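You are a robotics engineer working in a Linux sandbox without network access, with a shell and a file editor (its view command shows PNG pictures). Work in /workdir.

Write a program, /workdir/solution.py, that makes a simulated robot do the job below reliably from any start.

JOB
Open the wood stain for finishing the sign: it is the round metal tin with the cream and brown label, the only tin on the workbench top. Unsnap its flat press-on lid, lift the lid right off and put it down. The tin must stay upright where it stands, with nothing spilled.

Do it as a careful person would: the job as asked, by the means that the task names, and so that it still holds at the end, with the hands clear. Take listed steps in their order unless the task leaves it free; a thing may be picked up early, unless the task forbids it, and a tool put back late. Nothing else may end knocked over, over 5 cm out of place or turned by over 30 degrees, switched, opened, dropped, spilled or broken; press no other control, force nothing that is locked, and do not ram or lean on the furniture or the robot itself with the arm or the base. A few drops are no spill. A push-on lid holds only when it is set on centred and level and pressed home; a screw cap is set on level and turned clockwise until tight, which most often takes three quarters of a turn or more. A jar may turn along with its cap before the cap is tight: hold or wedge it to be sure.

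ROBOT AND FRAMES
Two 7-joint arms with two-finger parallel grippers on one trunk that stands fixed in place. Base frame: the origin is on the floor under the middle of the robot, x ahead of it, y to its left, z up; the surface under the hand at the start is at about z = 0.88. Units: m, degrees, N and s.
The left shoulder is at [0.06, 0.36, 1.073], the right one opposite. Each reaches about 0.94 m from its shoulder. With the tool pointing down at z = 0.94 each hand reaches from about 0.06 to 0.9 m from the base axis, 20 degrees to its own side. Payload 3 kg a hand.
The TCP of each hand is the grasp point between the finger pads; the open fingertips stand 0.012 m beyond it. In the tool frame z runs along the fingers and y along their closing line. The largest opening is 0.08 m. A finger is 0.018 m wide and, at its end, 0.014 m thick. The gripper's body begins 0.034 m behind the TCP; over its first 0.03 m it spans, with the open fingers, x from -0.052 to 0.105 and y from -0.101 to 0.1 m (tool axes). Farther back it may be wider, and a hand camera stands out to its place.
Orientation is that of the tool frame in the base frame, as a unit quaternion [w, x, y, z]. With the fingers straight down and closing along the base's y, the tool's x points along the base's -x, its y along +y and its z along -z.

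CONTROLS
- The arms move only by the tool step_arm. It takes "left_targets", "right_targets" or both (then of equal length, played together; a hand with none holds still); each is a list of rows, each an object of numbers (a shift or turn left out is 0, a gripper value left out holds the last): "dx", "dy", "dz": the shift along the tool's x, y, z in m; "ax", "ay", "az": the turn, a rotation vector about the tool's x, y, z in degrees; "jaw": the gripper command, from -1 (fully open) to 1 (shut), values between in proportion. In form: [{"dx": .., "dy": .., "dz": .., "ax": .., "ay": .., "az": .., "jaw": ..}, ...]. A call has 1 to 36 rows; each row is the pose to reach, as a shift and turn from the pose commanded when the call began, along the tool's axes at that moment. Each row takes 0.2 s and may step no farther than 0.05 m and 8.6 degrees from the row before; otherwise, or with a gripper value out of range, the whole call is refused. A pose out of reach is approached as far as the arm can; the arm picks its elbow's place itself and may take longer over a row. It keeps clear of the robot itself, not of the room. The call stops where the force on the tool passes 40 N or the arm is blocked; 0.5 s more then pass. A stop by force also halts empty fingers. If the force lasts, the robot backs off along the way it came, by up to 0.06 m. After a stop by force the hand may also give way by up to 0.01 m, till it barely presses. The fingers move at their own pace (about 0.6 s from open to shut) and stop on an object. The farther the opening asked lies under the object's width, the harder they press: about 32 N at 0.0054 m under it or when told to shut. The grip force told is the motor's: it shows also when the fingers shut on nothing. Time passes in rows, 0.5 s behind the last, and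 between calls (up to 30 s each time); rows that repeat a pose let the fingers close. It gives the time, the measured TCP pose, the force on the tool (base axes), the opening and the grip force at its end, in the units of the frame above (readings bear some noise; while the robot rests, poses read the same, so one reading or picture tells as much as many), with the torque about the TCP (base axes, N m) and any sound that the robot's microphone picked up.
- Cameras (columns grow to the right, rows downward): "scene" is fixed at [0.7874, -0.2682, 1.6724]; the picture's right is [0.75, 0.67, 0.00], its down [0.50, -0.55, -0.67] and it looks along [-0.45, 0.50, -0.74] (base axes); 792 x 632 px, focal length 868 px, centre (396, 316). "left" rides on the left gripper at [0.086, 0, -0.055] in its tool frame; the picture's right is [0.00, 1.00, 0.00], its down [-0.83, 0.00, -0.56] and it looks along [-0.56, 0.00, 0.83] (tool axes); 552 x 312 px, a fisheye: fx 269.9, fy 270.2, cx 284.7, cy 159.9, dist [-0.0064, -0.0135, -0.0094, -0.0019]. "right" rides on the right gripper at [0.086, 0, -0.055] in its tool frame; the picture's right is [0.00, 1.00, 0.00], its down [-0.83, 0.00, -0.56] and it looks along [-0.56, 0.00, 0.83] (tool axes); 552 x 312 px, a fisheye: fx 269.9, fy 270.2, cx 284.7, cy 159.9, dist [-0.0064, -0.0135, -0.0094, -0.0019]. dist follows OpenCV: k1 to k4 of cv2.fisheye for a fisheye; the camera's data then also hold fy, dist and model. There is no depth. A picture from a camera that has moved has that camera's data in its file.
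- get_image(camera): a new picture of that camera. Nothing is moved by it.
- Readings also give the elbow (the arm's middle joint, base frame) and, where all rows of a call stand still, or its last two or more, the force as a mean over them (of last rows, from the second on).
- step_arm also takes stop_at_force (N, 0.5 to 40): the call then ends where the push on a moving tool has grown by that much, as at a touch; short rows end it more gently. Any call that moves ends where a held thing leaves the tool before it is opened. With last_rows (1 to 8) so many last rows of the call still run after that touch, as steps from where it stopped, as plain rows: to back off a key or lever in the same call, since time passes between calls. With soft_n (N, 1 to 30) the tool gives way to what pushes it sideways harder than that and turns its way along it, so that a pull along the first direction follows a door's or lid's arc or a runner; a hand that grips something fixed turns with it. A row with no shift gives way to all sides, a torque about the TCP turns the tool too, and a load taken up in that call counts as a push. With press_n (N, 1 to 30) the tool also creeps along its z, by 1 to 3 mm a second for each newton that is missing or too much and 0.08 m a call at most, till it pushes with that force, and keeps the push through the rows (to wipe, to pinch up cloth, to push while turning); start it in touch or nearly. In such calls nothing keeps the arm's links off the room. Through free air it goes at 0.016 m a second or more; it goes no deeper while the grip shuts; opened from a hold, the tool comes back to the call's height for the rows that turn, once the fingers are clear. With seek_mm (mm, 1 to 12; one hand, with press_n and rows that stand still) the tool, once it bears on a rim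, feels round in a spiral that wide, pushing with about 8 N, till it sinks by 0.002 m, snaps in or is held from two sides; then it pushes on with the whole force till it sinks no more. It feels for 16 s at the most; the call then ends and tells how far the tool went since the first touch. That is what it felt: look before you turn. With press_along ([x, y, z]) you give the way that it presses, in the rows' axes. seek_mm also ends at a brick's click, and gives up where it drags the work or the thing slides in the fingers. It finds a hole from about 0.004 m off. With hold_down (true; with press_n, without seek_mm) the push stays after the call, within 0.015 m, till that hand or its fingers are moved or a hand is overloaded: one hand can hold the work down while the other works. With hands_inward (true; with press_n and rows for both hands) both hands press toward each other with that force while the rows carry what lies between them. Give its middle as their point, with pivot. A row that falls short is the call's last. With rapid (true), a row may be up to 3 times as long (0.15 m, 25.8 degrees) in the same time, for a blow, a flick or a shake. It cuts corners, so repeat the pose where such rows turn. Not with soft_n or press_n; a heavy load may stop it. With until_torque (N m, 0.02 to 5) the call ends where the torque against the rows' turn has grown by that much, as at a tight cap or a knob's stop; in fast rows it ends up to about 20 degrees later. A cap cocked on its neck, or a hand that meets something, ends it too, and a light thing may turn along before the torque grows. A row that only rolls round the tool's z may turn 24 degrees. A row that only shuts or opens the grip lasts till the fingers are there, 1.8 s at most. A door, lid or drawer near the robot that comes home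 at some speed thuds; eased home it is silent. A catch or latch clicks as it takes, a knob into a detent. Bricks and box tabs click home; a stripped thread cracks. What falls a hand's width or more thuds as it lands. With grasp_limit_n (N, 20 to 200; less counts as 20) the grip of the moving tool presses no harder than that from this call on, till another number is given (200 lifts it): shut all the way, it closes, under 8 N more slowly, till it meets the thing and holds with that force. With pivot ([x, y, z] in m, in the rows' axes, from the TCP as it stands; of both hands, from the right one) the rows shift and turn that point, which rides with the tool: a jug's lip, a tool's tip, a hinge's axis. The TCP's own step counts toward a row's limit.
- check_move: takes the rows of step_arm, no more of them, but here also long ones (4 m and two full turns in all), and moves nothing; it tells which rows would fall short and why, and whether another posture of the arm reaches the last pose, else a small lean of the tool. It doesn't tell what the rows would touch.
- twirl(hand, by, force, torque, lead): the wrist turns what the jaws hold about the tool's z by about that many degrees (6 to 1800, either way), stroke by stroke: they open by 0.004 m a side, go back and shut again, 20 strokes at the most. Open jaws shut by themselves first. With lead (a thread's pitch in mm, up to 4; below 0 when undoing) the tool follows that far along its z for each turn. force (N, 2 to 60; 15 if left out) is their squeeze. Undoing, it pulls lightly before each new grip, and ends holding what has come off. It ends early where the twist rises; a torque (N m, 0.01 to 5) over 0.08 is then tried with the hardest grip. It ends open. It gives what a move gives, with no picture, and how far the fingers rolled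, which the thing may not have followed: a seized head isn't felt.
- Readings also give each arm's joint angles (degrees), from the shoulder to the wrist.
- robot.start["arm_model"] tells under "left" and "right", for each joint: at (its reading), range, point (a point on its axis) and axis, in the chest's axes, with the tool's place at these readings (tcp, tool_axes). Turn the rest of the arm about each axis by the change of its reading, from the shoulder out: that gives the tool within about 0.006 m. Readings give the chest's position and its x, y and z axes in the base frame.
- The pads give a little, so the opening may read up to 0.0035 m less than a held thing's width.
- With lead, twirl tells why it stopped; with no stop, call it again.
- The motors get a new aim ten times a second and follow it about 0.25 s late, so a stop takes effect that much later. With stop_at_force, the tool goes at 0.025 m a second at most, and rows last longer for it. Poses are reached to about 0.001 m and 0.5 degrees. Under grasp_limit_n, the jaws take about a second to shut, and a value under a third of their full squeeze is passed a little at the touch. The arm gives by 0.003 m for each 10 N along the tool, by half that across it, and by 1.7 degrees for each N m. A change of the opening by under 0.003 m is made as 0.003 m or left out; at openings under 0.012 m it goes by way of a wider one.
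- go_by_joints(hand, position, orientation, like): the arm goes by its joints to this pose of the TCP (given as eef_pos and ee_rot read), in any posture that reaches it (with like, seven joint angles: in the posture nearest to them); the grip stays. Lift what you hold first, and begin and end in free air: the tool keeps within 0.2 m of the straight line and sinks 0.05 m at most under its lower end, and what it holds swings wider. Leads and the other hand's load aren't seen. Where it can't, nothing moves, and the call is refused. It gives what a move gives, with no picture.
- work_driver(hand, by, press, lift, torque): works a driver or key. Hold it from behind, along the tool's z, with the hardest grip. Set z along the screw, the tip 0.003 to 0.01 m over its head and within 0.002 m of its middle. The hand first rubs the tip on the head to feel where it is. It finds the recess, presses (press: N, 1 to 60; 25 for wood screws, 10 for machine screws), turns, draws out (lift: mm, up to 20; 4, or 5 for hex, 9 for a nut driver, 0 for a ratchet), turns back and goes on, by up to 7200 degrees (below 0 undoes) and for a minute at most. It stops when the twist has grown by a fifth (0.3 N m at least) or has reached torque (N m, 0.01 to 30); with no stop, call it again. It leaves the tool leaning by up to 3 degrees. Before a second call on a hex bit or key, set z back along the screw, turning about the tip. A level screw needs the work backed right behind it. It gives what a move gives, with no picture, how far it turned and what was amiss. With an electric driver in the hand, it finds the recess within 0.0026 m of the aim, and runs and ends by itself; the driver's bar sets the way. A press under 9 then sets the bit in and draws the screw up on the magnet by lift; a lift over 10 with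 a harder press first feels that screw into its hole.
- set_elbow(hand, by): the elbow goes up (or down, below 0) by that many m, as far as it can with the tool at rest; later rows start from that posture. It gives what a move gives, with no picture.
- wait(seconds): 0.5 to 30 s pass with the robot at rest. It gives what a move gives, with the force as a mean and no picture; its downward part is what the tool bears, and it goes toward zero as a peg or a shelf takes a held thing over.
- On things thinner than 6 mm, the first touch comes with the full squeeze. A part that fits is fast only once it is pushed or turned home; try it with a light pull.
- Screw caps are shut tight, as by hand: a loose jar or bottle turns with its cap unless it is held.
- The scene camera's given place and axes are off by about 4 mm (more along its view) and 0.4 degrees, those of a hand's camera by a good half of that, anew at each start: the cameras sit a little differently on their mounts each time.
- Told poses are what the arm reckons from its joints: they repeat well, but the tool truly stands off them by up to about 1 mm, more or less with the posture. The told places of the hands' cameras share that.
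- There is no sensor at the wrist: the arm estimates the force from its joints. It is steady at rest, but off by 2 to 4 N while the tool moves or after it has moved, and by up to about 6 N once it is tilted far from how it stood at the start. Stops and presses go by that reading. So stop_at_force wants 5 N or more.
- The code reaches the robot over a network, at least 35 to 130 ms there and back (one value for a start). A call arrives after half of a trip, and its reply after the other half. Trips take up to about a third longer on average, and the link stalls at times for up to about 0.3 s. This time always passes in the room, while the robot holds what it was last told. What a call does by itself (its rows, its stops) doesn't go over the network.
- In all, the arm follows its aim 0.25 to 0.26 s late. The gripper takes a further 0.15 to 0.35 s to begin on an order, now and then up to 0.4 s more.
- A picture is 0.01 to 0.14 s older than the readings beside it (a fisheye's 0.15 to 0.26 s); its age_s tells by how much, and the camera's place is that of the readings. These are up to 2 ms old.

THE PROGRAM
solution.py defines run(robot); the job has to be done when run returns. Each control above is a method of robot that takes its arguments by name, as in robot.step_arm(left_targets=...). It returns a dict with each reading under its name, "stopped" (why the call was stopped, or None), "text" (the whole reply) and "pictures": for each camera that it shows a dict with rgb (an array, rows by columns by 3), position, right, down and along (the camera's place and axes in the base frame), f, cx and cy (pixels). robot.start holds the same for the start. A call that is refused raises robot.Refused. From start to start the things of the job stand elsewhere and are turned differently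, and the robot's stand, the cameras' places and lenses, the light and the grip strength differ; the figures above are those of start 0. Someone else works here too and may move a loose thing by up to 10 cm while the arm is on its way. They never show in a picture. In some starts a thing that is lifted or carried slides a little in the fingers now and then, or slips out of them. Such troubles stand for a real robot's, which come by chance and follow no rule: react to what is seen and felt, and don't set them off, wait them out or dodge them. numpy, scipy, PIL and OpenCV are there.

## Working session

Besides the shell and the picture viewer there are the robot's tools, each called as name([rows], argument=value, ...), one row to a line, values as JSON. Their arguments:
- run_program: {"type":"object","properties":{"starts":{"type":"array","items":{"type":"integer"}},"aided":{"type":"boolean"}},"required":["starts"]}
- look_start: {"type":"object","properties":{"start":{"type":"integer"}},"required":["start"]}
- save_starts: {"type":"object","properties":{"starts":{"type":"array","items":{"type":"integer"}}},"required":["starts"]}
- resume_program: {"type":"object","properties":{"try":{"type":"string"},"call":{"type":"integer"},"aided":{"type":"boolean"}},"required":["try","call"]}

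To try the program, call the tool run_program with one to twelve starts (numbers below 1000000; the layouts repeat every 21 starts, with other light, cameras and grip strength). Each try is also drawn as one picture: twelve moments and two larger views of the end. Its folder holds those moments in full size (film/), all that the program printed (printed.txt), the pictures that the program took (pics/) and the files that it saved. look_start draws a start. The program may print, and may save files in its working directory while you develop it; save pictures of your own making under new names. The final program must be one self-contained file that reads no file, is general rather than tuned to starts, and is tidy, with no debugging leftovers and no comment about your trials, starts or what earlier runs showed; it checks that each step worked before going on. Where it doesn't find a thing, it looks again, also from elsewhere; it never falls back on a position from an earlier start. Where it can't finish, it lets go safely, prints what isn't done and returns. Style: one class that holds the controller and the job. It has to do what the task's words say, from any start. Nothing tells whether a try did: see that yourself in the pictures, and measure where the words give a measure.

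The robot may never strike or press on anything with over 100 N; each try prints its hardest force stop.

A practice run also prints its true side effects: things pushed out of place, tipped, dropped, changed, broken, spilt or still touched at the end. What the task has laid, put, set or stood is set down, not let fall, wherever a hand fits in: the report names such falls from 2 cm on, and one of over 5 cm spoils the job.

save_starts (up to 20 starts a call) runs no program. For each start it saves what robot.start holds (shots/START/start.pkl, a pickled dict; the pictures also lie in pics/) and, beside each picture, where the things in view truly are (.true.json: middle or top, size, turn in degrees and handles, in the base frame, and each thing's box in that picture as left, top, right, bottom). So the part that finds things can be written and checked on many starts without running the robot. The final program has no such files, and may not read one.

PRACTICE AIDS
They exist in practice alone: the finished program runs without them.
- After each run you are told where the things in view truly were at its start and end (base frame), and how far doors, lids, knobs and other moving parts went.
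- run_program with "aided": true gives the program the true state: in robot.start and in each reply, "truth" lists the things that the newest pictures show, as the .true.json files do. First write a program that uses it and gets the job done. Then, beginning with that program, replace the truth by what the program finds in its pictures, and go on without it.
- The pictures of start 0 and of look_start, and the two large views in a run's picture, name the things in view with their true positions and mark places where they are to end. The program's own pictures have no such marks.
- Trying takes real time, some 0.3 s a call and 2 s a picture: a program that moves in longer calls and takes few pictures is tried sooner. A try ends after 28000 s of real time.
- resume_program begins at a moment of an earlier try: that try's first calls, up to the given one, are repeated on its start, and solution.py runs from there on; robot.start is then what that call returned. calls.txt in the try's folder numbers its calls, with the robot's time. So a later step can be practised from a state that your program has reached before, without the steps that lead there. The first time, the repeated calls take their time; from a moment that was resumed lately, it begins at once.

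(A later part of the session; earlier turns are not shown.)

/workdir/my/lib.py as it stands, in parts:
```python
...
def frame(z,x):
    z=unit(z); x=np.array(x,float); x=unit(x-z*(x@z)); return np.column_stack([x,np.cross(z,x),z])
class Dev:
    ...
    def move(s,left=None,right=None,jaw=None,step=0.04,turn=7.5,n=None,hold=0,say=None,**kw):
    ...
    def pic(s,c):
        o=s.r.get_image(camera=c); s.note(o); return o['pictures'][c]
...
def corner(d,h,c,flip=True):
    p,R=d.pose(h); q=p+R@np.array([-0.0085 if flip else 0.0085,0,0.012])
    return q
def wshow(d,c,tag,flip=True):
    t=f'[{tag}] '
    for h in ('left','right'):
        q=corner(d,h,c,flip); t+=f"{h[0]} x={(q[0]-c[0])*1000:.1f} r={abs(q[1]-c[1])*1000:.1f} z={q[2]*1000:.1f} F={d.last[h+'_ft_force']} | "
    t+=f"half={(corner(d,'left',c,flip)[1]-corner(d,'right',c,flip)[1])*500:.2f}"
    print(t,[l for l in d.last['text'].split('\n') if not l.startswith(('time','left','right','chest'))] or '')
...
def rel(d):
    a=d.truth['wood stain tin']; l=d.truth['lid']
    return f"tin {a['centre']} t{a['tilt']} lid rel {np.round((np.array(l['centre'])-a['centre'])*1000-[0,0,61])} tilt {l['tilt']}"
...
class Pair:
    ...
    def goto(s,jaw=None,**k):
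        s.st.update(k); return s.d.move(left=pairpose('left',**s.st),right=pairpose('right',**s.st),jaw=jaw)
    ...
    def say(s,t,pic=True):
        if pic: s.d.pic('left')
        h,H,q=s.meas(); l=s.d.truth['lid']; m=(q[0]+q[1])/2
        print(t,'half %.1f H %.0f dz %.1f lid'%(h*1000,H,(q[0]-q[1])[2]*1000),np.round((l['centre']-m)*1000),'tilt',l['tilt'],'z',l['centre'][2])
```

run_program(starts=[17,38,4], aided=true)

```text
start 17: the program ran to its end; ended at 32 s after 29 calls; force stops 0; side effects: none; picture: runs/024_start17/film.png
truly, at the start (base frame, m): wood stain tin middle [0.866, 0.011, 0.938], turned -45.0 degrees; index card middle [0.559, -0.332, 0.881], turned -131.0 degrees; rubber stamp middle [0.658, -0.431, 0.919], turned -135.0 degrees; pencil middle [0.686, -0.12, 0.884], turned -123.0 degrees; steel parts dish middle [0.439, -0.495, 0.901], turned -45.0 degrees; paint brush middle [0.803, -0.152, 0.888], turned -140.0 degrees; lid middle [0.866, 0.011, 0.999], turned -45.0 degrees; right workbench drawer middle [0.663, -0.28, 0.759], slid to 0.0 (shut 0.0, open 0.385)
truly, at the end (base frame, m): wood stain tin middle [0.87, 0.01, 0.938], turned -45.0 degrees; lid middle [0.866, 0.019, 1.008], turned -35.0 degrees; pencil middle [0.686, -0.12, 0.884], turned -123.0 degrees; paint brush middle [0.803, -0.152, 0.888], turned -140.0 degrees; stirring rod middle [0.859, -0.208, 0.883], turned -130.0 degrees; double-sided sign middle [1.032, 0.13, 0.886], turned -133.0 degrees; paper cup middle [0.923, -0.357, 0.936], turned -45.0 degrees; right workbench drawer middle [0.663, -0.28, 0.759], slid to 0.0 (shut 0.0, open 0.385); index card middle [0.559, -0.332, 0.881], turned -131.0 degrees; rubber stamp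 middle [0.658, -0.431, 0.919], turned -135.0 degrees
truly, parts that move: right workbench drawer slides from 0 (shut) to 385 (open) mm: 0 at the start, 0 to 0 on the way, 0 at the end; left workbench drawer slides from 0 (shut) to 385 (open) mm: 0 at the start, 0 to 0 on the way, 0 at the end
[0.038] l x=-7.9 r=36.1 z=1002.9 F=[-1.3, 9.5, 3.6] | r x=-8.1 r=36.0 z=1002.5 F=[1.0, -5.9, 6.2] | half=36.08 ['heard: pop']
pop half 36.1 H 8 dz 0.4 lid [ 8. 10.  2.] tilt 28 z 1.005
sq half 39.2 H -0 dz -0.1 lid [10. 10.  2.] tilt 25 z 1.004
up half 39.6 H -0 dz 0.9 lid [ 11.   8. -22.] tilt 43 z 1.008
straight half 46.7 H 1 dz -0.2 lid [ 60.   8. -33.] tilt 43 z 1.008
66 half 46.6 H -0 dz 0.0 lid [ 80.   8. -32.] tilt 43 z 1.008
66 sq half 44.7 H 0 dz 0.2 lid [ 80.   8. -32.] tilt 43 z 1.008
74 half 44.6 H 0 dz 0.2 lid [100.   9. -32.] tilt 43 z 1.008
74 sq half 41.9 H 0 dz 0.4 lid [100.   8. -32.] tilt 43 z 1.008
wait half 41.9 H 0 dz 0.5 lid [100.   8. -32.] tilt 43 z 1.008

start 38: the program ran to its end; ended at 32 s after 28 calls; force stops 0; side effects: none; picture: runs/024_start38/film.png
truly, at the start (base frame, m): wood stain tin middle [0.866, 0.011, 0.938], turned -45.0 degrees; index card middle [0.559, -0.332, 0.881], turned -131.0 degrees; lid middle [0.866, 0.011, 0.999], turned -45.0 degrees; pencil middle [0.686, -0.12, 0.884], turned -123.0 degrees; rubber stamp middle [0.658, -0.431, 0.919], turned -135.0 degrees; paint brush middle [0.803, -0.152, 0.888], turned -140.0 degrees
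truly, at the end (base frame, m): wood stain tin middle [0.869, 0.012, 0.938], turned -45.0 degrees; lid middle [0.87, -0.002, 0.999], turned -34.0 degrees; pencil middle [0.686, -0.12, 0.884], turned -123.0 degrees; paint brush middle [0.803, -0.152, 0.888], turned -140.0 degrees; stirring rod middle [0.859, -0.209, 0.883], turned -130.0 degrees; double-sided sign middle [1.032, 0.13, 0.886], turned -133.0 degrees; paper cup middle [0.923, -0.357, 0.936], turned -45.0 degrees; right workbench drawer middle [0.663, -0.28, 0.759], slid to 0.0 (shut 0.0, open 0.385); index card middle [0.559, -0.332, 0.881], turned -131.0 degrees; rubber stamp middle [0.658, -0.431, 0.919], turned -135.0 degrees
truly, parts that move: right workbench drawer slides from 0 (shut) to 385 (open) mm: 0 at the start, 0 to 0 on the way, 0 at the end; left workbench drawer slides from 0 (shut) to 385 (open) mm: 0 at the start, 0 to 0 on the way, 0 at the end
[0.040] l x=-8.0 r=38.2 z=1001.9 F=[-0.5, 7.2, 3.9] | r x=-8.0 r=37.8 z=1001.5 F=[-1.2, -12.6, 3.8] | half=38.00 ['heard: pop']
pop half 38.0 H 10 dz 0.4 lid [12. -6.  7.] tilt 20 z 1.009
sq half 38.5 H 1 dz -0.0 lid [13. -8.  2.] tilt 20 z 1.004
up half 39.0 H -1 dz 1.1 lid [ 15.  -7. -22.] tilt 40 z 1.008
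straight half 46.2 H 0 dz -0.1 lid [ 64.  -8. -33.] tilt 42 z 1.008
66 half 46.3 H 1 dz 0.3 lid [ 84. -13. -41.] tilt 0 z 0.999
66 sq half 44.2 H 2 dz -0.4 lid [ 84. -13. -41.] tilt 0 z 0.999
74 half 44.3 H -0 dz 0.4 lid [104. -13. -41.] tilt 0 z 0.999
74 sq half 41.5 H 0 dz 0.2 lid [104. -13. -41.] tilt 0 z 0.999
wait half 41.5 H 0 dz 0.4 lid [104. -13. -41.] tilt 0 z 0.999

start 4: the program ran to its end; ended at 16 s after 13 calls; force stops 0; side effects: stain tin is still touched; stain tin/cap is still touched; picture: runs/024_start4/film.png
truly, at the start (base frame, m): wood stain tin middle [0.599, -0.029, 0.938], turned -36.0 degrees; lid middle [0.599, -0.029, 0.999], turned -36.0 degrees; pencil middle [0.57, -0.2, 0.884], turned -78.0 degrees; index card middle [0.63, -0.44, 0.881], turned -86.0 degrees; double-sided sign middle [0.761, 0.222, 0.886], turned -88.0 degrees; rubber stamp middle [0.77, -0.44, 0.919], turned -90.0 degrees; paint brush middle [0.798, -0.14, 0.888], turned -95.0 degrees; right workbench drawer middle [0.667, -0.329, 0.759], slid to 0.0 (shut 0.0, open 0.385); stirring rod middle [0.878, -0.14, 0.883], turned -85.0 degrees; glue bottle middle [0.98, 0.12, 0.967], turned -90.0 degrees; steel parts dish middle [0.66, -0.64, 0.901], turned 0.0 degrees; funnel middle [0.98, -0.37, 0.942], turned 0.0 degrees
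truly, at the end (base frame, m): wood stain tin middle [0.604, -0.029, 0.938], turned -36.0 degrees; lid middle [0.604, -0.029, 0.999], turned -36.0 degrees; pencil middle [0.57, -0.2, 0.884], turned -78.0 degrees; paint brush middle [0.798, -0.14, 0.888], turned -95.0 degrees; double-sided sign middle [0.761, 0.222, 0.886], turned -88.0 degrees; stirring rod middle [0.878, -0.14, 0.883], turned -85.0 degrees; right workbench drawer middle [0.667, -0.329, 0.759], slid to 0.0 (shut 0.0, open 0.385); glue bottle middle [0.98, 0.12, 0.967], turned -90.0 degrees
truly, parts that move: right workbench drawer slides from 0 (shut) to 385 (open) mm: 0 at the start, 0 to 0 on the way, 0 at the end
[0.036] l x=-5.9 r=44.6 z=997.9 F=[-0.2, 32.5, 3.1] | r x=-6.3 r=44.5 z=997.2 F=[-3.1, -32.1, -0.5] | half=44.55 
NOPOP
```

```bash
cd /workdir && cat >> my/lib.py <<'EOF'
def hv(b): b=np.radians(b); return np.array([np.cos(b),np.sin(b),0.0])
def fpose(pt,bearing,P,s=0.0):
    u=hv(bearing); a=np.radians(P)
    zt=-u*np.cos(a)+np.array([0,0,-np.sin(a)]); up=-u*np.sin(a)+np.array([0,0,np.cos(a)])
    return np.array(pt,float)+(s-0.012)*zt-0.0085*up, frame(zt,-up)
def Z(z): return np.array([0,0,z])
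EOF
cat > my/e23.py <<'EOF'
def run(robot):
    d=Dev(robot)
    c=np.array(d.truth['lid']['centre']); c[2]=0
    P=58; TP=15; TB=14; GAP=0.066; rb=np.sqrt(0.0525**2-(GAP/2)**2)
    bl=90+TP; br=-90-TB; n=hv(bl)
    def go(o,z,zb=0.990,**k): return d.move(left=fpose(c+n*(0.052-o)+Z(z),bl,P),right=fpose(c+hv(br)*rb+n*o+Z(zb),br,P),**k)
    def st(t,pic=True):
        if pic: d.pic('left')
        q=corner(d,'left',c)-c; print(t,'r %.1f z %.1f H %.0f'%(q@n*1000,q[2]*1000,np.array(d.last['left_ft_force'])@n),rel(d))
    d.move(left=fpose(c+hv(bl)*0.1+[-0.05,0,1.1],bl,P),right=fpose(c+hv(br)*0.1+[-0.05,0,1.1],br,P),jaw={'left':1,'right':1-GAP/0.04})
    d.move(left=fpose(c+n*0.065+Z(1.0),bl,P),right=fpose(c+hv(br)*(rb+0.015)+Z(0.99),br,P))
    d.move(left=fpose(c+n*0.057+Z(0.9983),bl,P),right=fpose(c+hv(br)*(rb+0.002)+Z(0.99),br,P),n=3,hold=2); st('free')
    go(0.0025,0.9983,n=6,hold=1); go(0.0025,0.996,n=2,hold=1); go(0.005,0.9963,n=2,hold=1); st('seat')
    for o in np.arange(0.006,0.0175,0.0015):
        r=go(o,0.997,hold=1)
        if r['stopped'] or 'pop' in r['text']: break
    st(('POP' if 'pop' in r['text'] else 'NOPOP')+' %.4f'%o)
    if 'pop' not in r['text']: return
    d.move(left=fpose(c+n*0.06+Z(0.998),bl,P),right=fpose(c+hv(br)*(rb+0.01)+Z(0.99),br,P),n=12,hold=1); st('out')
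    l=np.array(d.truth['lid']['centre']); l[2]=0; c=np.array(d.truth['wood stain tin']['centre']); c[2]=0
    d.move(left=fpose(c+n*0.06+Z(1.04),bl,P),right=fpose(c+hv(-90)*0.13+[-0.06,0,1.04],-90,P))
    bd=130; zl=1.0005+0.017*np.cos(np.radians(P)); off=-hv(bd)*0.017*np.sin(np.radians(P))
    d.move(left=fpose(l+off+Z(zl+0.01),bd,P),jaw=1)
    d.move(left=fpose(l+off+Z(zl+0.001),bd,P),n=3)
    goal=c+[-0.036,0,0]
    d.move(left=fpose(l+(goal-l)*0.15+off+Z(zl-0.0017),bd,P),n=3)
    d.move(left=fpose(goal+off+Z(zl-0.0017),bd,P),n=10,hold=1); print(d.last['left_ft_force']); st('drag')
    d.move(left=fpose(goal+off+Z(zl+0.02),bd,P),n=3); st('up')
    l=np.array(d.truth['lid']['centre'])
    p=Pair(d,x=l[0]-0.006,y=l[1],z=1.03,dist=0.07,P=56); p.st['toe']=4
    d.move(right=fpose(l*[1,1,0]+hv(-90)*0.13+[-0.02,0,1.03],-90,P),left=fpose(l*[1,1,0]+hv(90)*0.08+[-0.02,0,1.03],90,P),jaw=1)
    p.goto(); p.go(z=0.9945,dist=0.06,n=4,hold=2); wshow(d,l,'free')
    p.go(dist=0.050,n=5); p.say('under'); p.go(dist=0.044,z=1.0,n=4); p.say('ramp'); p.go(dist=0.037,z=1.002,n=3); p.say('sq')
    p.go(z=1.04,x=l[0]-0.02,n=8); p.say('up')
EOF
cat my/lib.py my/e23.py > solution.py
```

```text
(no output)
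```

run_program(starts=[17,38,4], aided=true)

```text
start 17: the program ran to its end; ended at 41 s after 33 calls; force stops 0; side effects: stain tin/cap is still touched; picture: runs/025_start17/film.png
truly, at the start (base frame, m): wood stain tin middle [0.866, 0.011, 0.938], turned -45.0 degrees; index card middle [0.559, -0.332, 0.881], turned -131.0 degrees; rubber stamp middle [0.658, -0.431, 0.919], turned -135.0 degrees; pencil middle [0.686, -0.12, 0.884], turned -123.0 degrees; steel parts dish middle [0.439, -0.495, 0.901], turned -45.0 degrees; paint brush middle [0.803, -0.152, 0.888], turned -140.0 degrees; lid middle [0.866, 0.011, 0.999], turned -45.0 degrees; right workbench drawer middle [0.663, -0.28, 0.759], slid to 0.0 (shut 0.0, open 0.385)
truly, at the end (base frame, m): wood stain tin middle [0.865, 0.011, 0.938], turned -45.0 degrees; lid middle [0.828, 0.014, 1.053], turned -41.0 degrees; paint brush middle [0.803, -0.152, 0.888], turned -140.0 degrees; pencil middle [0.686, -0.12, 0.884], turned -123.0 degrees; stirring rod middle [0.859, -0.208, 0.883], turned -130.0 degrees; double-sided sign middle [1.032, 0.13, 0.886], turned -133.0 degrees; paper cup middle [0.923, -0.357, 0.936], turned -45.0 degrees; glue bottle middle [1.202, -0.183, 0.967], turned -135.0 degrees; index card middle [0.559, -0.332, 0.881], turned -131.0 degrees; rubber stamp middle [0.658, -0.431, 0.919], turned -135.0 degrees
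truly, parts that move: right workbench drawer slides from 0 (shut) to 385 (open) mm: 0 at the start, 0 to 0 on the way, 0 at the end; left workbench drawer slides from 0 (shut) to 385 (open) mm: 0 at the start, 0 to 0 on the way, 0 at the end
free r 57.3 z 998.3 H 1 tin [0.866, 0.011, 0.938] t0 lid rel [0. 0. 0.] tilt 0
seat r 51.3 z 997.9 H 9 tin [0.866, 0.011, 0.938] t0 lid rel [0. 0. 0.] tilt 0
POP 0.0090 r 47.3 z 1001.3 H 11 tin [0.867, 0.012, 0.939] t0 lid rel [-1. -4.  0.] tilt 2
out r 60.0 z 998.4 H -0 tin [0.865, 0.013, 0.938] t0 lid rel [-1. -5.  0.] tilt 0
[1.4, -0.1, 2.6]
drag r -3.6 z 1010.5 H -0 tin [0.865, 0.013, 0.938] t0 lid rel [-26.  -1.   0.] tilt 0
up r -3.8 z 1029.4 H -0 tin [0.865, 0.013, 0.938] t0 lid rel [-27.  -1.   0.] tilt 0
[free] l x=-6.0 r=59.5 z=994.9 F=[1.1, 0.9, 0.8] | r x=-6.2 r=60.4 z=994.4 F=[2.4, 0.7, 1.4] | half=59.92 
under half 50.2 H 0 dz 0.4 lid [6. 1. 5.] tilt 1 z 0.999
ramp half 45.5 H 3 dz 0.4 lid [ 8.  1. 11.] tilt 1 z 1.011
sq half 44.0 H 12 dz 1.7 lid [ 8.  2. 13.] tilt 4 z 1.015
up half 44.0 H 12 dz 1.0 lid [ 8.  2. 12.] tilt 4 z 1.053

start 38: the program ran to its end; ended at 20 s after 17 calls; force stops 0; side effects: stain tin is still touched; stain tin/cap is still touched; picture: runs/025_start38/film.png
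truly, at the start (base frame, m): wood stain tin middle [0.866, 0.011, 0.938], turned -45.0 degrees; index card middle [0.559, -0.332, 0.881], turned -131.0 degrees; lid middle [0.866, 0.011, 0.999], turned -45.0 degrees; pencil middle [0.686, -0.12, 0.884], turned -123.0 degrees; rubber stamp middle [0.658, -0.431, 0.919], turned -135.0 degrees; paint brush middle [0.803, -0.152, 0.888], turned -140.0 degrees
truly, at the end (base frame, m): wood stain tin middle [0.867, 0.015, 0.939], turned -45.0 degrees; lid middle [0.869, 0.011, 0.999], turned -43.0 degrees; paint brush middle [0.803, -0.152, 0.888], turned -140.0 degrees; stirring rod middle [0.859, -0.209, 0.883], turned -130.0 degrees; pencil middle [0.686, -0.12, 0.884], turned -123.0 degrees; double-sided sign middle [1.032, 0.13, 0.886], turned -133.0 degrees; glue bottle middle [1.202, -0.184, 0.967], turned -135.0 degrees; index card middle [0.559, -0.332, 0.881], turned -131.0 degrees; rubber stamp middle [0.658, -0.431, 0.919], turned -135.0 degrees
truly, parts that move: right workbench drawer slides from 0 (shut) to 385 (open) mm: 0 at the start, 0 to 0 on the way, 0 at the end; left workbench drawer slides from 0 (shut) to 385 (open) mm: 0 at the start, 0 to 0 on the way, 0 at the end
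free r 57.2 z 998.2 H 1 tin [0.866, 0.011, 0.938] t0 lid rel [0. 0. 0.] tilt 0
seat r 52.9 z 996.8 H 13 tin [0.866, 0.012, 0.938] t0 lid rel [0. 0. 0.] tilt 0
NOPOP 0.0165 r 44.9 z 1003.2 H 20 tin [0.867, 0.015, 0.939] t0 lid rel [ 2. -4. -1.] tilt 1

start 4: the program ran to its end; ended at 39 s after 35 calls; force stops 0; side effects: none; picture: runs/025_start4/film.png
truly, at the start (base frame, m): wood stain tin middle [0.599, -0.029, 0.938], turned -36.0 degrees; lid middle [0.599, -0.029, 0.999], turned -36.0 degrees; pencil middle [0.57, -0.2, 0.884], turned -78.0 degrees; index card middle [0.63, -0.44, 0.881], turned -86.0 degrees; double-sided sign middle [0.761, 0.222, 0.886], turned -88.0 degrees; rubber stamp middle [0.77, -0.44, 0.919], turned -90.0 degrees; paint brush middle [0.798, -0.14, 0.888], turned -95.0 degrees; right workbench drawer middle [0.667, -0.329, 0.759], slid to 0.0 (shut 0.0, open 0.385); stirring rod middle [0.878, -0.14, 0.883], turned -85.0 degrees; glue bottle middle [0.98, 0.12, 0.967], turned -90.0 degrees; steel parts dish middle [0.66, -0.64, 0.901], turned 0.0 degrees; funnel middle [0.98, -0.37, 0.942], turned 0.0 degrees
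truly, at the end (base frame, m): wood stain tin middle [0.582, -0.035, 0.938], turned -55.0 degrees; lid middle [0.581, -0.04, 1.0], turned -57.0 degrees; pencil middle [0.57, -0.2, 0.884], turned -78.0 degrees; paint brush middle [0.798, -0.14, 0.888], turned -95.0 degrees; double-sided sign middle [0.761, 0.222, 0.886], turned -88.0 degrees; stirring rod middle [0.878, -0.14, 0.883], turned -85.0 degrees; right workbench drawer middle [0.667, -0.329, 0.759], slid to 0.0 (shut 0.0, open 0.385); index card middle [0.63, -0.44, 0.881], turned -86.0 degrees; rubber stamp middle [0.77, -0.44, 0.919], turned -90.0 degrees; glue bottle middle [0.98, 0.12, 0.967], turned -90.0 degrees
truly, parts that move: right workbench drawer slides from 0 (shut) to 385 (open) mm: 0 at the start, 0 to 0 on the way, 0 at the end
free r 57.1 z 998.6 H 0 tin [0.599, -0.029, 0.938] t0 lid rel [0. 0. 0.] tilt 0
seat r 51.9 z 997.7 H 13 tin [0.6, -0.029, 0.938] t0 lid rel [0. 0. 0.] tilt 0
POP 0.0120 r 45.8 z 1001.6 H 16 tin [0.602, -0.028, 0.939] t0 lid rel [ 1. -4.  0.] tilt 2
out r 60.1 z 998.2 H 1 tin [0.6, -0.026, 0.938] t0 lid rel [ 1. -4.  1.] tilt 1
[2.2, 0.6, 6.7]
drag r -4.0 z 1010.5 H 0 tin [0.579, -0.027, 0.938] t0 lid rel [ 0. -5.  1.] tilt 1
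up r -3.6 z 1029.3 H 1 tin [0.579, -0.027, 0.938] t0 lid rel [ 0. -5.  1.] tilt 1
[free] l x=-6.6 r=60.4 z=994.7 F=[-0.3, 0.4, 1.4] | r x=-5.4 r=60.2 z=994.0 F=[-0.7, -1.3, 1.7] | half=60.28 
under half 53.0 H 8 dz 1.0 lid [ 7. -4.  6.] tilt 1 z 1.0
ramp half 49.3 H 11 dz 3.3 lid [10. -1.  2.] tilt 4 z 1.002
sq half 45.9 H 19 dz 4.6 lid [11.  3. -0.] tilt 6 z 1.003
up half 37.1 H 1 dz 0.4 lid [ 22.  -8. -40.] tilt 1 z 1.0
```

```bash
cd /workdir && python3 - <<'EOF'
import cv2,numpy as np,glob
T=[]
for r in ('025_start4','025_start17'):
    fs=sorted(glob.glob(f'runs/{r}/pics/*left.png'))[2:7]
    row=[]
    for f in fs:
        im=cv2.imread(f)[170:312,170:400][::-1,::-1]; im=cv2.resize(im,None,fx=1.65,fy=1.65,interpolation=cv2.INTER_CUBIC); cv2.putText(im,f[-12:],(3,15),0,0.5,(0,0,255)); row.append(im)
    T.append(np.hstack(row))
cv2.imwrite('my/a.png',np.vstack(T))
EOF
grep -n "pop" runs/025_start38/*.txt | head
```

```text
(no output)
```

View /workdir/my/a.png

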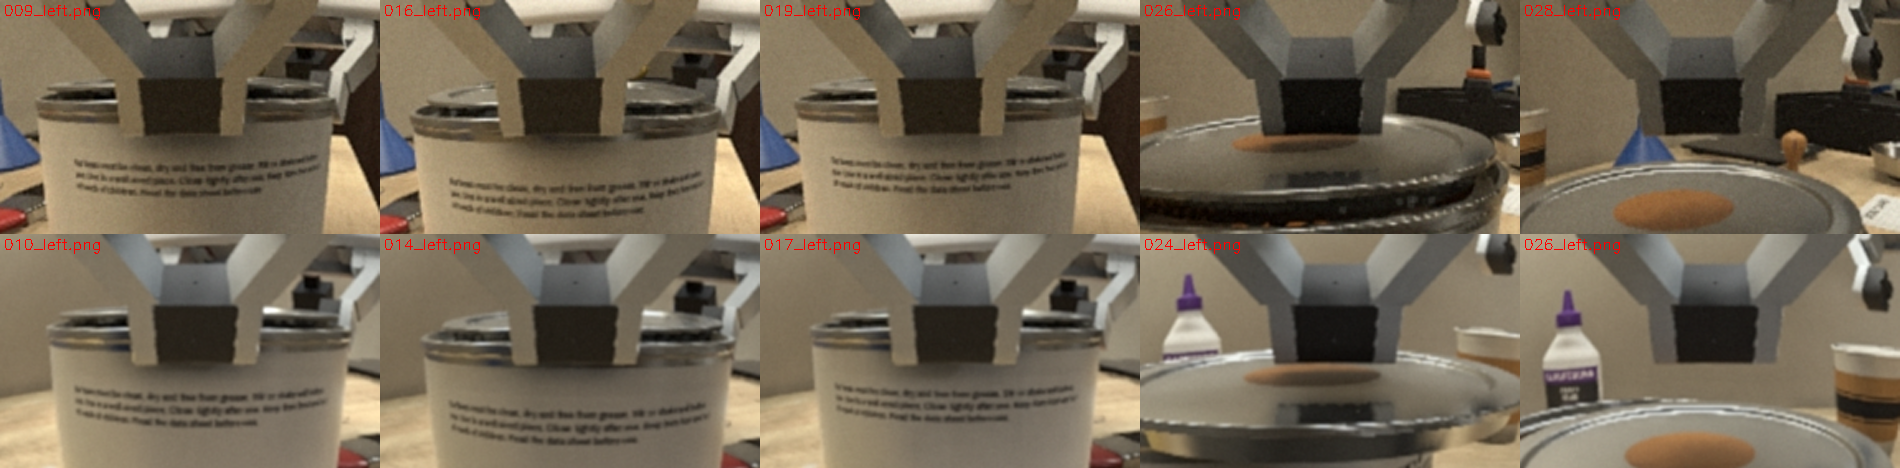

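```bash
cd /workdir; ls; ls my runs | head -100; cat my/lib.py
```

```text
my
pics
runs
shots
solution.py
start0
my:
a.png
b.png
crop.py
crop2.py
e1.py
e10.py
e11.py
e12.py
e13.py
e14.py
e15.py
e16.py
e17.py
e18.py
e19.py
e2.py
e20.py
e21.py
e22.py
e23.py
e3.py
e4.py
e5.py
e6.py
e7.py
e8.py
e9.py
grid.py
lib.py
maps.py
p.sh
res.sh
sheet.py
vis.py

runs:
003_start0
004_start0
005_start0
006_start0
007_start0
007_start1
007_start2
008_start0
009_start0
010_start0
011_start0
012_start0
013_start0
013_start1
013_start2
013_start3
014_start0
014_start2
015_start0
016_start2
017_start2
018_start2
019_start0
019_start1
019_start2
019_start3
019_start4
019_start5
020_start15
020_start3
021_start17
022_start0
022_start17
022_start4
023_start0
023_start17
023_start4
024_start17
024_start38
024_start4
025_start17
025_start38
025_start4
import numpy as np, cv2, json
from scipy.spatial.transform import Rotation as Rot
np.set_printoptions(precision=4, suppress=True, linewidth=200)
def q2R(q): return Rot.from_quat([q[1],q[2],q[3],q[0]]).as_matrix()
def R2q(R):
    q=Rot.from_matrix(R).as_quat(); return [float(q[3]),float(q[0]),float(q[1]),float(q[2])]
def unit(v): v=np.array(v,float); return v/np.linalg.norm(v)
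def frame(z,x):
    z=unit(z); x=np.array(x,float); x=unit(x-z*(x@z)); return np.column_stack([x,np.cross(z,x),z])
class Dev:
    def __init__(s,robot):
        s.r=robot; s.last=dict(robot.start); s.cmd={}; s.truth={}
        s.sync('left'); s.sync('right'); s.note(robot.start)
    def note(s,o):
        for k,v in o.items():
            s.last[k]=v
        t=o.get('truth')
        if t:
            if isinstance(t,dict): t=t.get('things',t)
            for a in t: s.truth[a['name']]=a
    def pose(s,h): return np.array(s.last[h+'_eef_pos'],float), q2R(s.last[h+'_ee_rot'])
    def sync(s,h): s.cmd[h]=s.pose(h)
    def rows(s,h,path,jaw=None):
        p0,R0=s.cmd[h]; out=[]
        for i,(p,R) in enumerate(path):
            d=R0.T@(p-p0); a=Rot.from_matrix(R0.T@R).as_rotvec(degrees=True)
            row=dict(dx=d[0],dy=d[1],dz=d[2],ax=a[0],ay=a[1],az=a[2])
            j=jaw[i] if isinstance(jaw,(list,np.ndarray)) else jaw
            if j is not None: row['jaw']=j
            out.append({k:float(v) for k,v in row.items()})
        return out
    def move(s,left=None,right=None,jaw=None,step=0.04,turn=7.5,n=None,hold=0,say=None,**kw):
        goals={h:g for h,g in (('left',left),('right',right)) if g is not None}
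        N=1
        for h,(p,R) in goals.items():
            p0,R0=s.cmd[h]
            N=max(N,int(np.ceil(np.linalg.norm(p-p0)/step)),int(np.ceil(np.degrees(Rot.from_matrix(R0.T@R).magnitude())/turn)))
        if n: N=max(N,n)
        paths={}
        for h,(p,R) in goals.items():
            p0,R0=s.cmd[h]; rv=Rot.from_matrix(R0.T@R).as_rotvec()
            paths[h]=[(p0+(np.array(p)-p0)*t,R0@Rot.from_rotvec(rv*t).as_matrix()) for t in list(np.arange(1,N+1)/N)+[1.0]*hold]
        for k in range(0,N+hold,36):
            args={h+'_targets':s.rows(h,paths[h][k:k+36],jaw.get(h) if isinstance(jaw,dict) else jaw) for h in goals}
            o=s.r.step_arm(**args,**kw); s.note(o)
            for h in goals:
                if o['stopped'] or 'press_n' in kw or 'soft_n' in kw: s.sync(h)
                else: s.cmd[h]=paths[h][k:k+36][-1]
            if o['stopped']: print('STOP',o['stopped']); break
        if say: s.show(say)
        return o
    def show(s,tag,full=False):
        L=s.last
        print(f"[{tag}] t={L['time']}",' | '.join(f"{h[0]} p={np.array(L[h+'_eef_pos'])} F={np.array(L[h+'_ft_force'])} g={L[h+'_finger_gap']} gf={L[h+'_grip_force']}" for h in ('left','right')))
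        extra=[l for l in L['text'].split('\n') if not l.startswith(('time','left_','right_','chest'))]
        if extra: print('     ',extra)
        if full: print(L['text'])
    def pic(s,c):
        o=s.r.get_image(camera=c); s.note(o); return o['pictures'][c]
    def tr(s):
        for n in ('wood stain tin','lid'):
            a=s.truth.get(n)
            if a: print('    truth',n,a['centre'],'yaw',a['yaw'],'tilt',a['tilt'],a['foot_top_z'])
    def short(s,tag):
        L=s.last
        t=f"[{tag}] "
        for h in ('left','right'):
            p=np.array(L[h+'_eef_pos']); e=(p-s.cmd[h][0])*1000
            t+=f"{h[0]} p={p} e={np.round(e,1)} F={np.array(L[h+'_ft_force'])} g={L[h+'_finger_gap']} | "
        extra=[l for l in L['text'].split('\n') if not l.startswith(('time','left','right','chest'))]
        print(t,extra if extra else '')
def side(c,h,pitch,dist,z,yaw=0):
    """tip-face centre at horizontal distance dist from c, height z"""
    s=1 if h=='left' else -1
    a=np.radians(pitch); b=np.radians(yaw)
    u=s*np.array([-np.sin(b),np.cos(b),0])
    zt=-u*np.cos(a)+np.array([0,0,-np.sin(a)])
    tip=np.array([c[0],c[1],z])+u*dist
    return tip-0.012*zt, frame(zt,[0,0,1])
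def wedge(c,h,pitch,dist,z,yaw=0,flip=True):
    """inner upper fingertip corner at horizontal distance dist from c, height z"""
    s=1 if h=='left' else -1
    a=np.radians(pitch); b=np.radians(yaw)
    u=s*np.array([-np.sin(b),np.cos(b),0])
    zt=-u*np.cos(a)+np.array([0,0,-np.sin(a)])
    up=-u*np.sin(a)+np.array([0,0,np.cos(a)])
    tip=np.array([c[0],c[1],z])+u*dist
    return tip-0.012*zt-0.0085*up, frame(zt,-up if flip else up)
def corner(d,h,c,flip=True):
    p,R=d.pose(h); q=p+R@np.array([-0.0085 if flip else 0.0085,0,0.012])
    return q
def wshow(d,c,tag,flip=True):
    t=f'[{tag}] '
    for h in ('left','right'):
        q=corner(d,h,c,flip); t+=f"{h[0]} x={(q[0]-c[0])*1000:.1f} r={abs(q[1]-c[1])*1000:.1f} z={q[2]*1000:.1f} F={d.last[h+'_ft_force']} | "
    t+=f"half={(corner(d,'left',c,flip)[1]-corner(d,'right',c,flip)[1])*500:.2f}"
    print(t,[l for l in d.last['text'].split('\n') if not l.startswith(('time','left','right','chest'))] or '')
def wedge2(c,h,P,dist,z,yaw=0,flip=False,roll=0):
    p,R=wedge(c,h,P,dist,z,yaw,flip)
    s=1 if h=='left' else -1; b=np.radians(yaw)
    u=s*np.array([-np.sin(b),np.cos(b),0]); tip=np.array([c[0],c[1],z])+u*dist
    Q=Rot.from_rotvec(u*np.radians(roll)).as_matrix()
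    return tip+Q@(p-tip), Q@R
def rel(d):
    a=d.truth['wood stain tin']; l=d.truth['lid']
    return f"tin {a['centre']} t{a['tilt']} lid rel {np.round((np.array(l['centre'])-a['centre'])*1000-[0,0,61])} tilt {l['tilt']}"
def pairpose(h,x,y,z,dist,P,s=0.0,axis=0.0,toe=0.0):
    sg=1 if h=='left' else -1
    a=np.radians(P); b=np.radians(axis); bb=b+sg*np.radians(toe)
    u0=sg*np.array([-np.sin(b),np.cos(b),0]); u=sg*np.array([-np.sin(bb),np.cos(bb),0])
    zt=-u*np.cos(a)+np.array([0,0,-np.sin(a)]); up=-u*np.sin(a)+np.array([0,0,np.cos(a)])
    pt=np.array([x,y,z])+u0*dist
    return pt+(s-0.012)*zt-0.0085*up, frame(zt,-up)
class Pair:
    def __init__(s,d,**st): s.d=d; s.st=dict(s=0.0,axis=0.0,toe=0.0,**st)
    def goto(s,jaw=None,**k):
        s.st.update(k); return s.d.move(left=pairpose('left',**s.st),right=pairpose('right',**s.st),jaw=jaw)
    def go(s,n=1,hold=1,kw={},**k):
        d=s.d; a=dict(s.st); s.st.update(k); b=s.st
        ts=list(np.arange(1,n+1)/n)+[1.0]*hold
        for i in range(0,len(ts),36):
            paths={h:[pairpose(h,**{q:a[q]+(b[q]-a[q])*t for q in a}) for t in ts[i:i+36]] for h in ('left','right')}
            o=d.r.step_arm(**{h+'_targets':d.rows(h,paths[h]) for h in paths},**kw); d.note(o)
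            for h in paths:
                if o['stopped']: d.sync(h)
                else: d.cmd[h]=paths[h][-1]
            if o['stopped']: print('STOP',o['stopped'][:60]); break
        return o
    def meas(s):
        b=np.radians(s.st['axis']); u=np.array([-np.sin(b),np.cos(b),0]); d=s.d
        q=[d.pose(h)[0]+d.pose(h)[1]@[-0.0085,0,0.012-s.st['s']] for h in ('left','right')]
        return (q[0]-q[1])@u/2,(np.array(d.last['left_ft_force'])-d.last['right_ft_force'])@u/2,q
    def say(s,t,pic=True):
        if pic: s.d.pic('left')
        h,H,q=s.meas(); l=s.d.truth['lid']; m=(q[0]+q[1])/2
        print(t,'half %.1f H %.0f dz %.1f lid'%(h*1000,H,(q[0]-q[1])[2]*1000),np.round((l['centre']-m)*1000),'tilt',l['tilt'],'z',l['centre'][2])
def hv(b): b=np.radians(b); return np.array([np.cos(b),np.sin(b),0.0])
def fpose(pt,bearing,P,s=0.0):
    u=hv(bearing); a=np.radians(P)
    zt=-u*np.cos(a)+np.array([0,0,-np.sin(a)]); up=-u*np.sin(a)+np.array([0,0,np.cos(a)])
    return np.array(pt,float)+(s-0.012)*zt-0.0085*up, frame(zt,-up)
def Z(z): return np.array([0,0,z])
```

```bash
cd /workdir; cat my/e18.py; echo ------; cat my/e23.py; echo ------; cat my/vis.py; echo -----; cat my/maps.py; cat my/p.sh my/res.sh
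```

```text
def run(robot):
    d=Dev(robot)
    c=np.array(d.truth['lid']['centre'])
    p=Pair(d,x=c[0],y=c[1],z=1.12,dist=0.13,P=58)
    p.goto(jaw=1); p.goto(dist=0.07,z=1.02); d.pic('left')
    c=np.array(d.truth['lid']['centre'])
    p.go(x=c[0],y=c[1],dist=0.057,z=0.9983,n=3,hold=2)
    p.go(dist=0.0495,n=6); p.go(z=0.996,n=2); p.go(dist=0.047,z=0.9963,n=2)
    for r in np.arange(0.046,0.0345,-0.002):
        o=p.go(dist=r,z=0.997)
        if o['stopped'] or 'pop' in o['text']: break
    if 'pop' not in o['text']: print('NOPOP'); return
    p.go(dist=0.038,z=0.999,n=2); p.go(z=1.05,n=10); p.say('up')
    S=0.0158; a=np.radians(58)
    p.st.update(s=S,dist=0.038+S*np.cos(a),z=1.05+S*np.sin(a))
    p.go(P=66,n=6); p.say('66'); p.go(P=75,n=6); p.say('75')
    x,y,ax={0.541:(0.56,0.30,-20),0.65:(0.56,0.33,-45)}.get(c[0],(0.57,-0.33,30))
    p.go(x=x,y=y,axis=ax,n=36); p.say('over')
    p.go(z=0.88+0.002+S*np.sin(np.radians(75))+0.0044,n=20); p.say('down')
    p.go(dist=0.052,n=3); p.say('slack')
    for r in (0.054,0.056,0.058): p.go(dist=r,n=4); p.say(r)
    p.go(dist=0.063,n=3); p.go(z=1.05,n=6); p.say('end')
------
def run(robot):
    d=Dev(robot)
    c=np.array(d.truth['lid']['centre']); c[2]=0
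    P=58; TP=15; TB=14; GAP=0.066; rb=np.sqrt(0.0525**2-(GAP/2)**2)
    bl=90+TP; br=-90-TB; n=hv(bl)
    def go(o,z,zb=0.990,**k): return d.move(left=fpose(c+n*(0.052-o)+Z(z),bl,P),right=fpose(c+hv(br)*rb+n*o+Z(zb),br,P),**k)
    def st(t,pic=True):
        if pic: d.pic('left')
        q=corner(d,'left',c)-c; print(t,'r %.1f z %.1f H %.0f'%(q@n*1000,q[2]*1000,np.array(d.last['left_ft_force'])@n),rel(d))
    d.move(left=fpose(c+hv(bl)*0.1+[-0.05,0,1.1],bl,P),right=fpose(c+hv(br)*0.1+[-0.05,0,1.1],br,P),jaw={'left':1,'right':1-GAP/0.04})
    d.move(left=fpose(c+n*0.065+Z(1.0),bl,P),right=fpose(c+hv(br)*(rb+0.015)+Z(0.99),br,P))
    d.move(left=fpose(c+n*0.057+Z(0.9983),bl,P),right=fpose(c+hv(br)*(rb+0.002)+Z(0.99),br,P),n=3,hold=2); st('free')
    go(0.0025,0.9983,n=6,hold=1); go(0.0025,0.996,n=2,hold=1); go(0.005,0.9963,n=2,hold=1); st('seat')
    for o in np.arange(0.006,0.0175,0.0015):
        r=go(o,0.997,hold=1)
        if r['stopped'] or 'pop' in r['text']: break
    st(('POP' if 'pop' in r['text'] else 'NOPOP')+' %.4f'%o)
    if 'pop' not in r['text']: return
    d.move(left=fpose(c+n*0.06+Z(0.998),bl,P),right=fpose(c+hv(br)*(rb+0.01)+Z(0.99),br,P),n=12,hold=1); st('out')
    l=np.array(d.truth['lid']['centre']); l[2]=0; c=np.array(d.truth['wood stain tin']['centre']); c[2]=0
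    d.move(left=fpose(c+n*0.06+Z(1.04),bl,P),right=fpose(c+hv(-90)*0.13+[-0.06,0,1.04],-90,P))
    bd=130; zl=1.0005+0.017*np.cos(np.radians(P)); off=-hv(bd)*0.017*np.sin(np.radians(P))
    d.move(left=fpose(l+off+Z(zl+0.01),bd,P),jaw=1)
    d.move(left=fpose(l+off+Z(zl+0.001),bd,P),n=3)
    goal=c+[-0.036,0,0]
    d.move(left=fpose(l+(goal-l)*0.15+off+Z(zl-0.0017),bd,P),n=3)
    d.move(left=fpose(goal+off+Z(zl-0.0017),bd,P),n=10,hold=1); print(d.last['left_ft_force']); st('drag')
    d.move(left=fpose(goal+off+Z(zl+0.02),bd,P),n=3); st('up')
    l=np.array(d.truth['lid']['centre'])
    p=Pair(d,x=l[0]-0.006,y=l[1],z=1.03,dist=0.07,P=56); p.st['toe']=4
    d.move(right=fpose(l*[1,1,0]+hv(-90)*0.13+[-0.02,0,1.03],-90,P),left=fpose(l*[1,1,0]+hv(90)*0.08+[-0.02,0,1.03],90,P),jaw=1)
    p.goto(); p.go(z=0.9945,dist=0.06,n=4,hold=2); wshow(d,l,'free')
    p.go(dist=0.050,n=5); p.say('under'); p.go(dist=0.044,z=1.0,n=4); p.say('ramp'); p.go(dist=0.037,z=1.002,n=3); p.say('sq')
    p.go(z=1.04,x=l[0]-0.02,n=8); p.say('up')
------
import numpy as np, cv2, pickle, json, glob
def project(cam,X):
    Y=(np.asarray(X,float)-cam['position'])@np.array([cam['right'],cam['down'],cam['along']]).T
    x,y,z=Y[...,0],Y[...,1],Y[...,2]
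    if cam.get('dist') is not None and 'fish' in str(cam.get('model')):
        r=np.hypot(x,y)+1e-12; t=np.arctan2(r,z); k=cam['dist']
        s=t*(1+k[0]*t**2+k[1]*t**4+k[2]*t**6+k[3]*t**8)/r; ok=t<1.15
    else:
        s=1/np.maximum(z,1e-6); ok=z>0.01
    u=cam['cx']+cam['f']*x*s; v=cam['cy']+cam.get('fy',cam['f'])*y*s
    h,w=cam['rgb'].shape[:2]
    return u,v,ok&(u>=0)&(u<=w-1)&(v>=0)&(v<=h-1)
def ortho(cam,z,x0=0.35,x1=1.1,y0=-0.65,y1=0.65,res=0.002):
    xs=np.arange(x1,x0,-res); ys=np.arange(y1,y0,-res)
    X=np.stack([*np.meshgrid(xs,ys,indexing='ij'),np.full((len(xs),len(ys)),z)],-1)
    u,v,ok=project(cam,X)
    im=cv2.remap(cam['rgb'],u.astype(np.float32),v.astype(np.float32),cv2.INTER_LINEAR); im[~ok]=0
    return im,ok
def start(i): return pickle.load(open(f'shots/{i}/start.pkl','rb'))
def loadpic(path):
    j=json.load(open(path.replace('.png','.json'))); j['rgb']=cv2.imread(path)[...,::-1].copy(); return j
-----
import json,glob,numpy as np,cv2
def things(i):
    T={}
    for j in (i,i+21):
        for f in glob.glob(f'shots/{j}/pics/*.true.json'):
            for t in json.load(open(f))['things']: T.setdefault(t['name'],t)
    return T
if __name__=='__main__':
    tiles=[];S=300
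    names={}
    for i in range(21):
        T=things(i); im=np.full((int(0.85*S),int(1.5*S),3),255,np.uint8)
        P=lambda x,y:(int((0.75-y)*S),int((1.2-x)*S))
        for n,t in T.items():
            if 'size' not in t or 'centre' not in t: continue
            names[n]=t['size']
            if t['centre'][2]<0.87 or n=='lid': continue
            a=np.radians(t.get('yaw',0)); R=np.array([[np.cos(a),-np.sin(a)],[np.sin(a),np.cos(a)]])
            q=np.array([[1,1],[1,-1],[-1,-1],[-1,1]])*np.array(t['size'][:2])/2@R.T+t['centre'][:2]
            col=(0,0,255) if n=='wood stain tin' else (0,0,0) if t['size'][2]>0.02 else (0,160,0)
            cv2.polylines(im,[np.array([P(*p) for p in q])],True,col,1)
        cv2.line(im,P(0.5,0.7),P(0.5,-0.7),(200,200,200)); cv2.line(im,P(0.8,0.7),P(0.8,-0.7),(200,200,200));cv2.line(im,P(0.4,0),P(1.2,0),(200,200,200))
        cv2.putText(im,str(i),(5,20),0,0.6,(255,0,0),2); cv2.rectangle(im,(0,0),(im.shape[1]-1,im.shape[0]-1),(0,0,0))
        tiles.append(im)
    while len(tiles)%4: tiles.append(np.zeros_like(tiles[0]))
    cv2.imwrite('my/a.png',np.vstack([np.hstack(tiles[k:k+4]) for k in range(0,len(tiles),4)]))
    print(names)
#!/bin/bash
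d=$(ls -d runs/* | sort | tail -1); echo $d; cat $d/printed.txt
#!/bin/bash
n=$(ls runs | sort | tail -1 | cut -d_ -f1)
for d in $(ls -d runs/${n}_* | sort -V); do echo -n "$d: "; grep -h "${1:-RES}" $d/printed.txt; done
```

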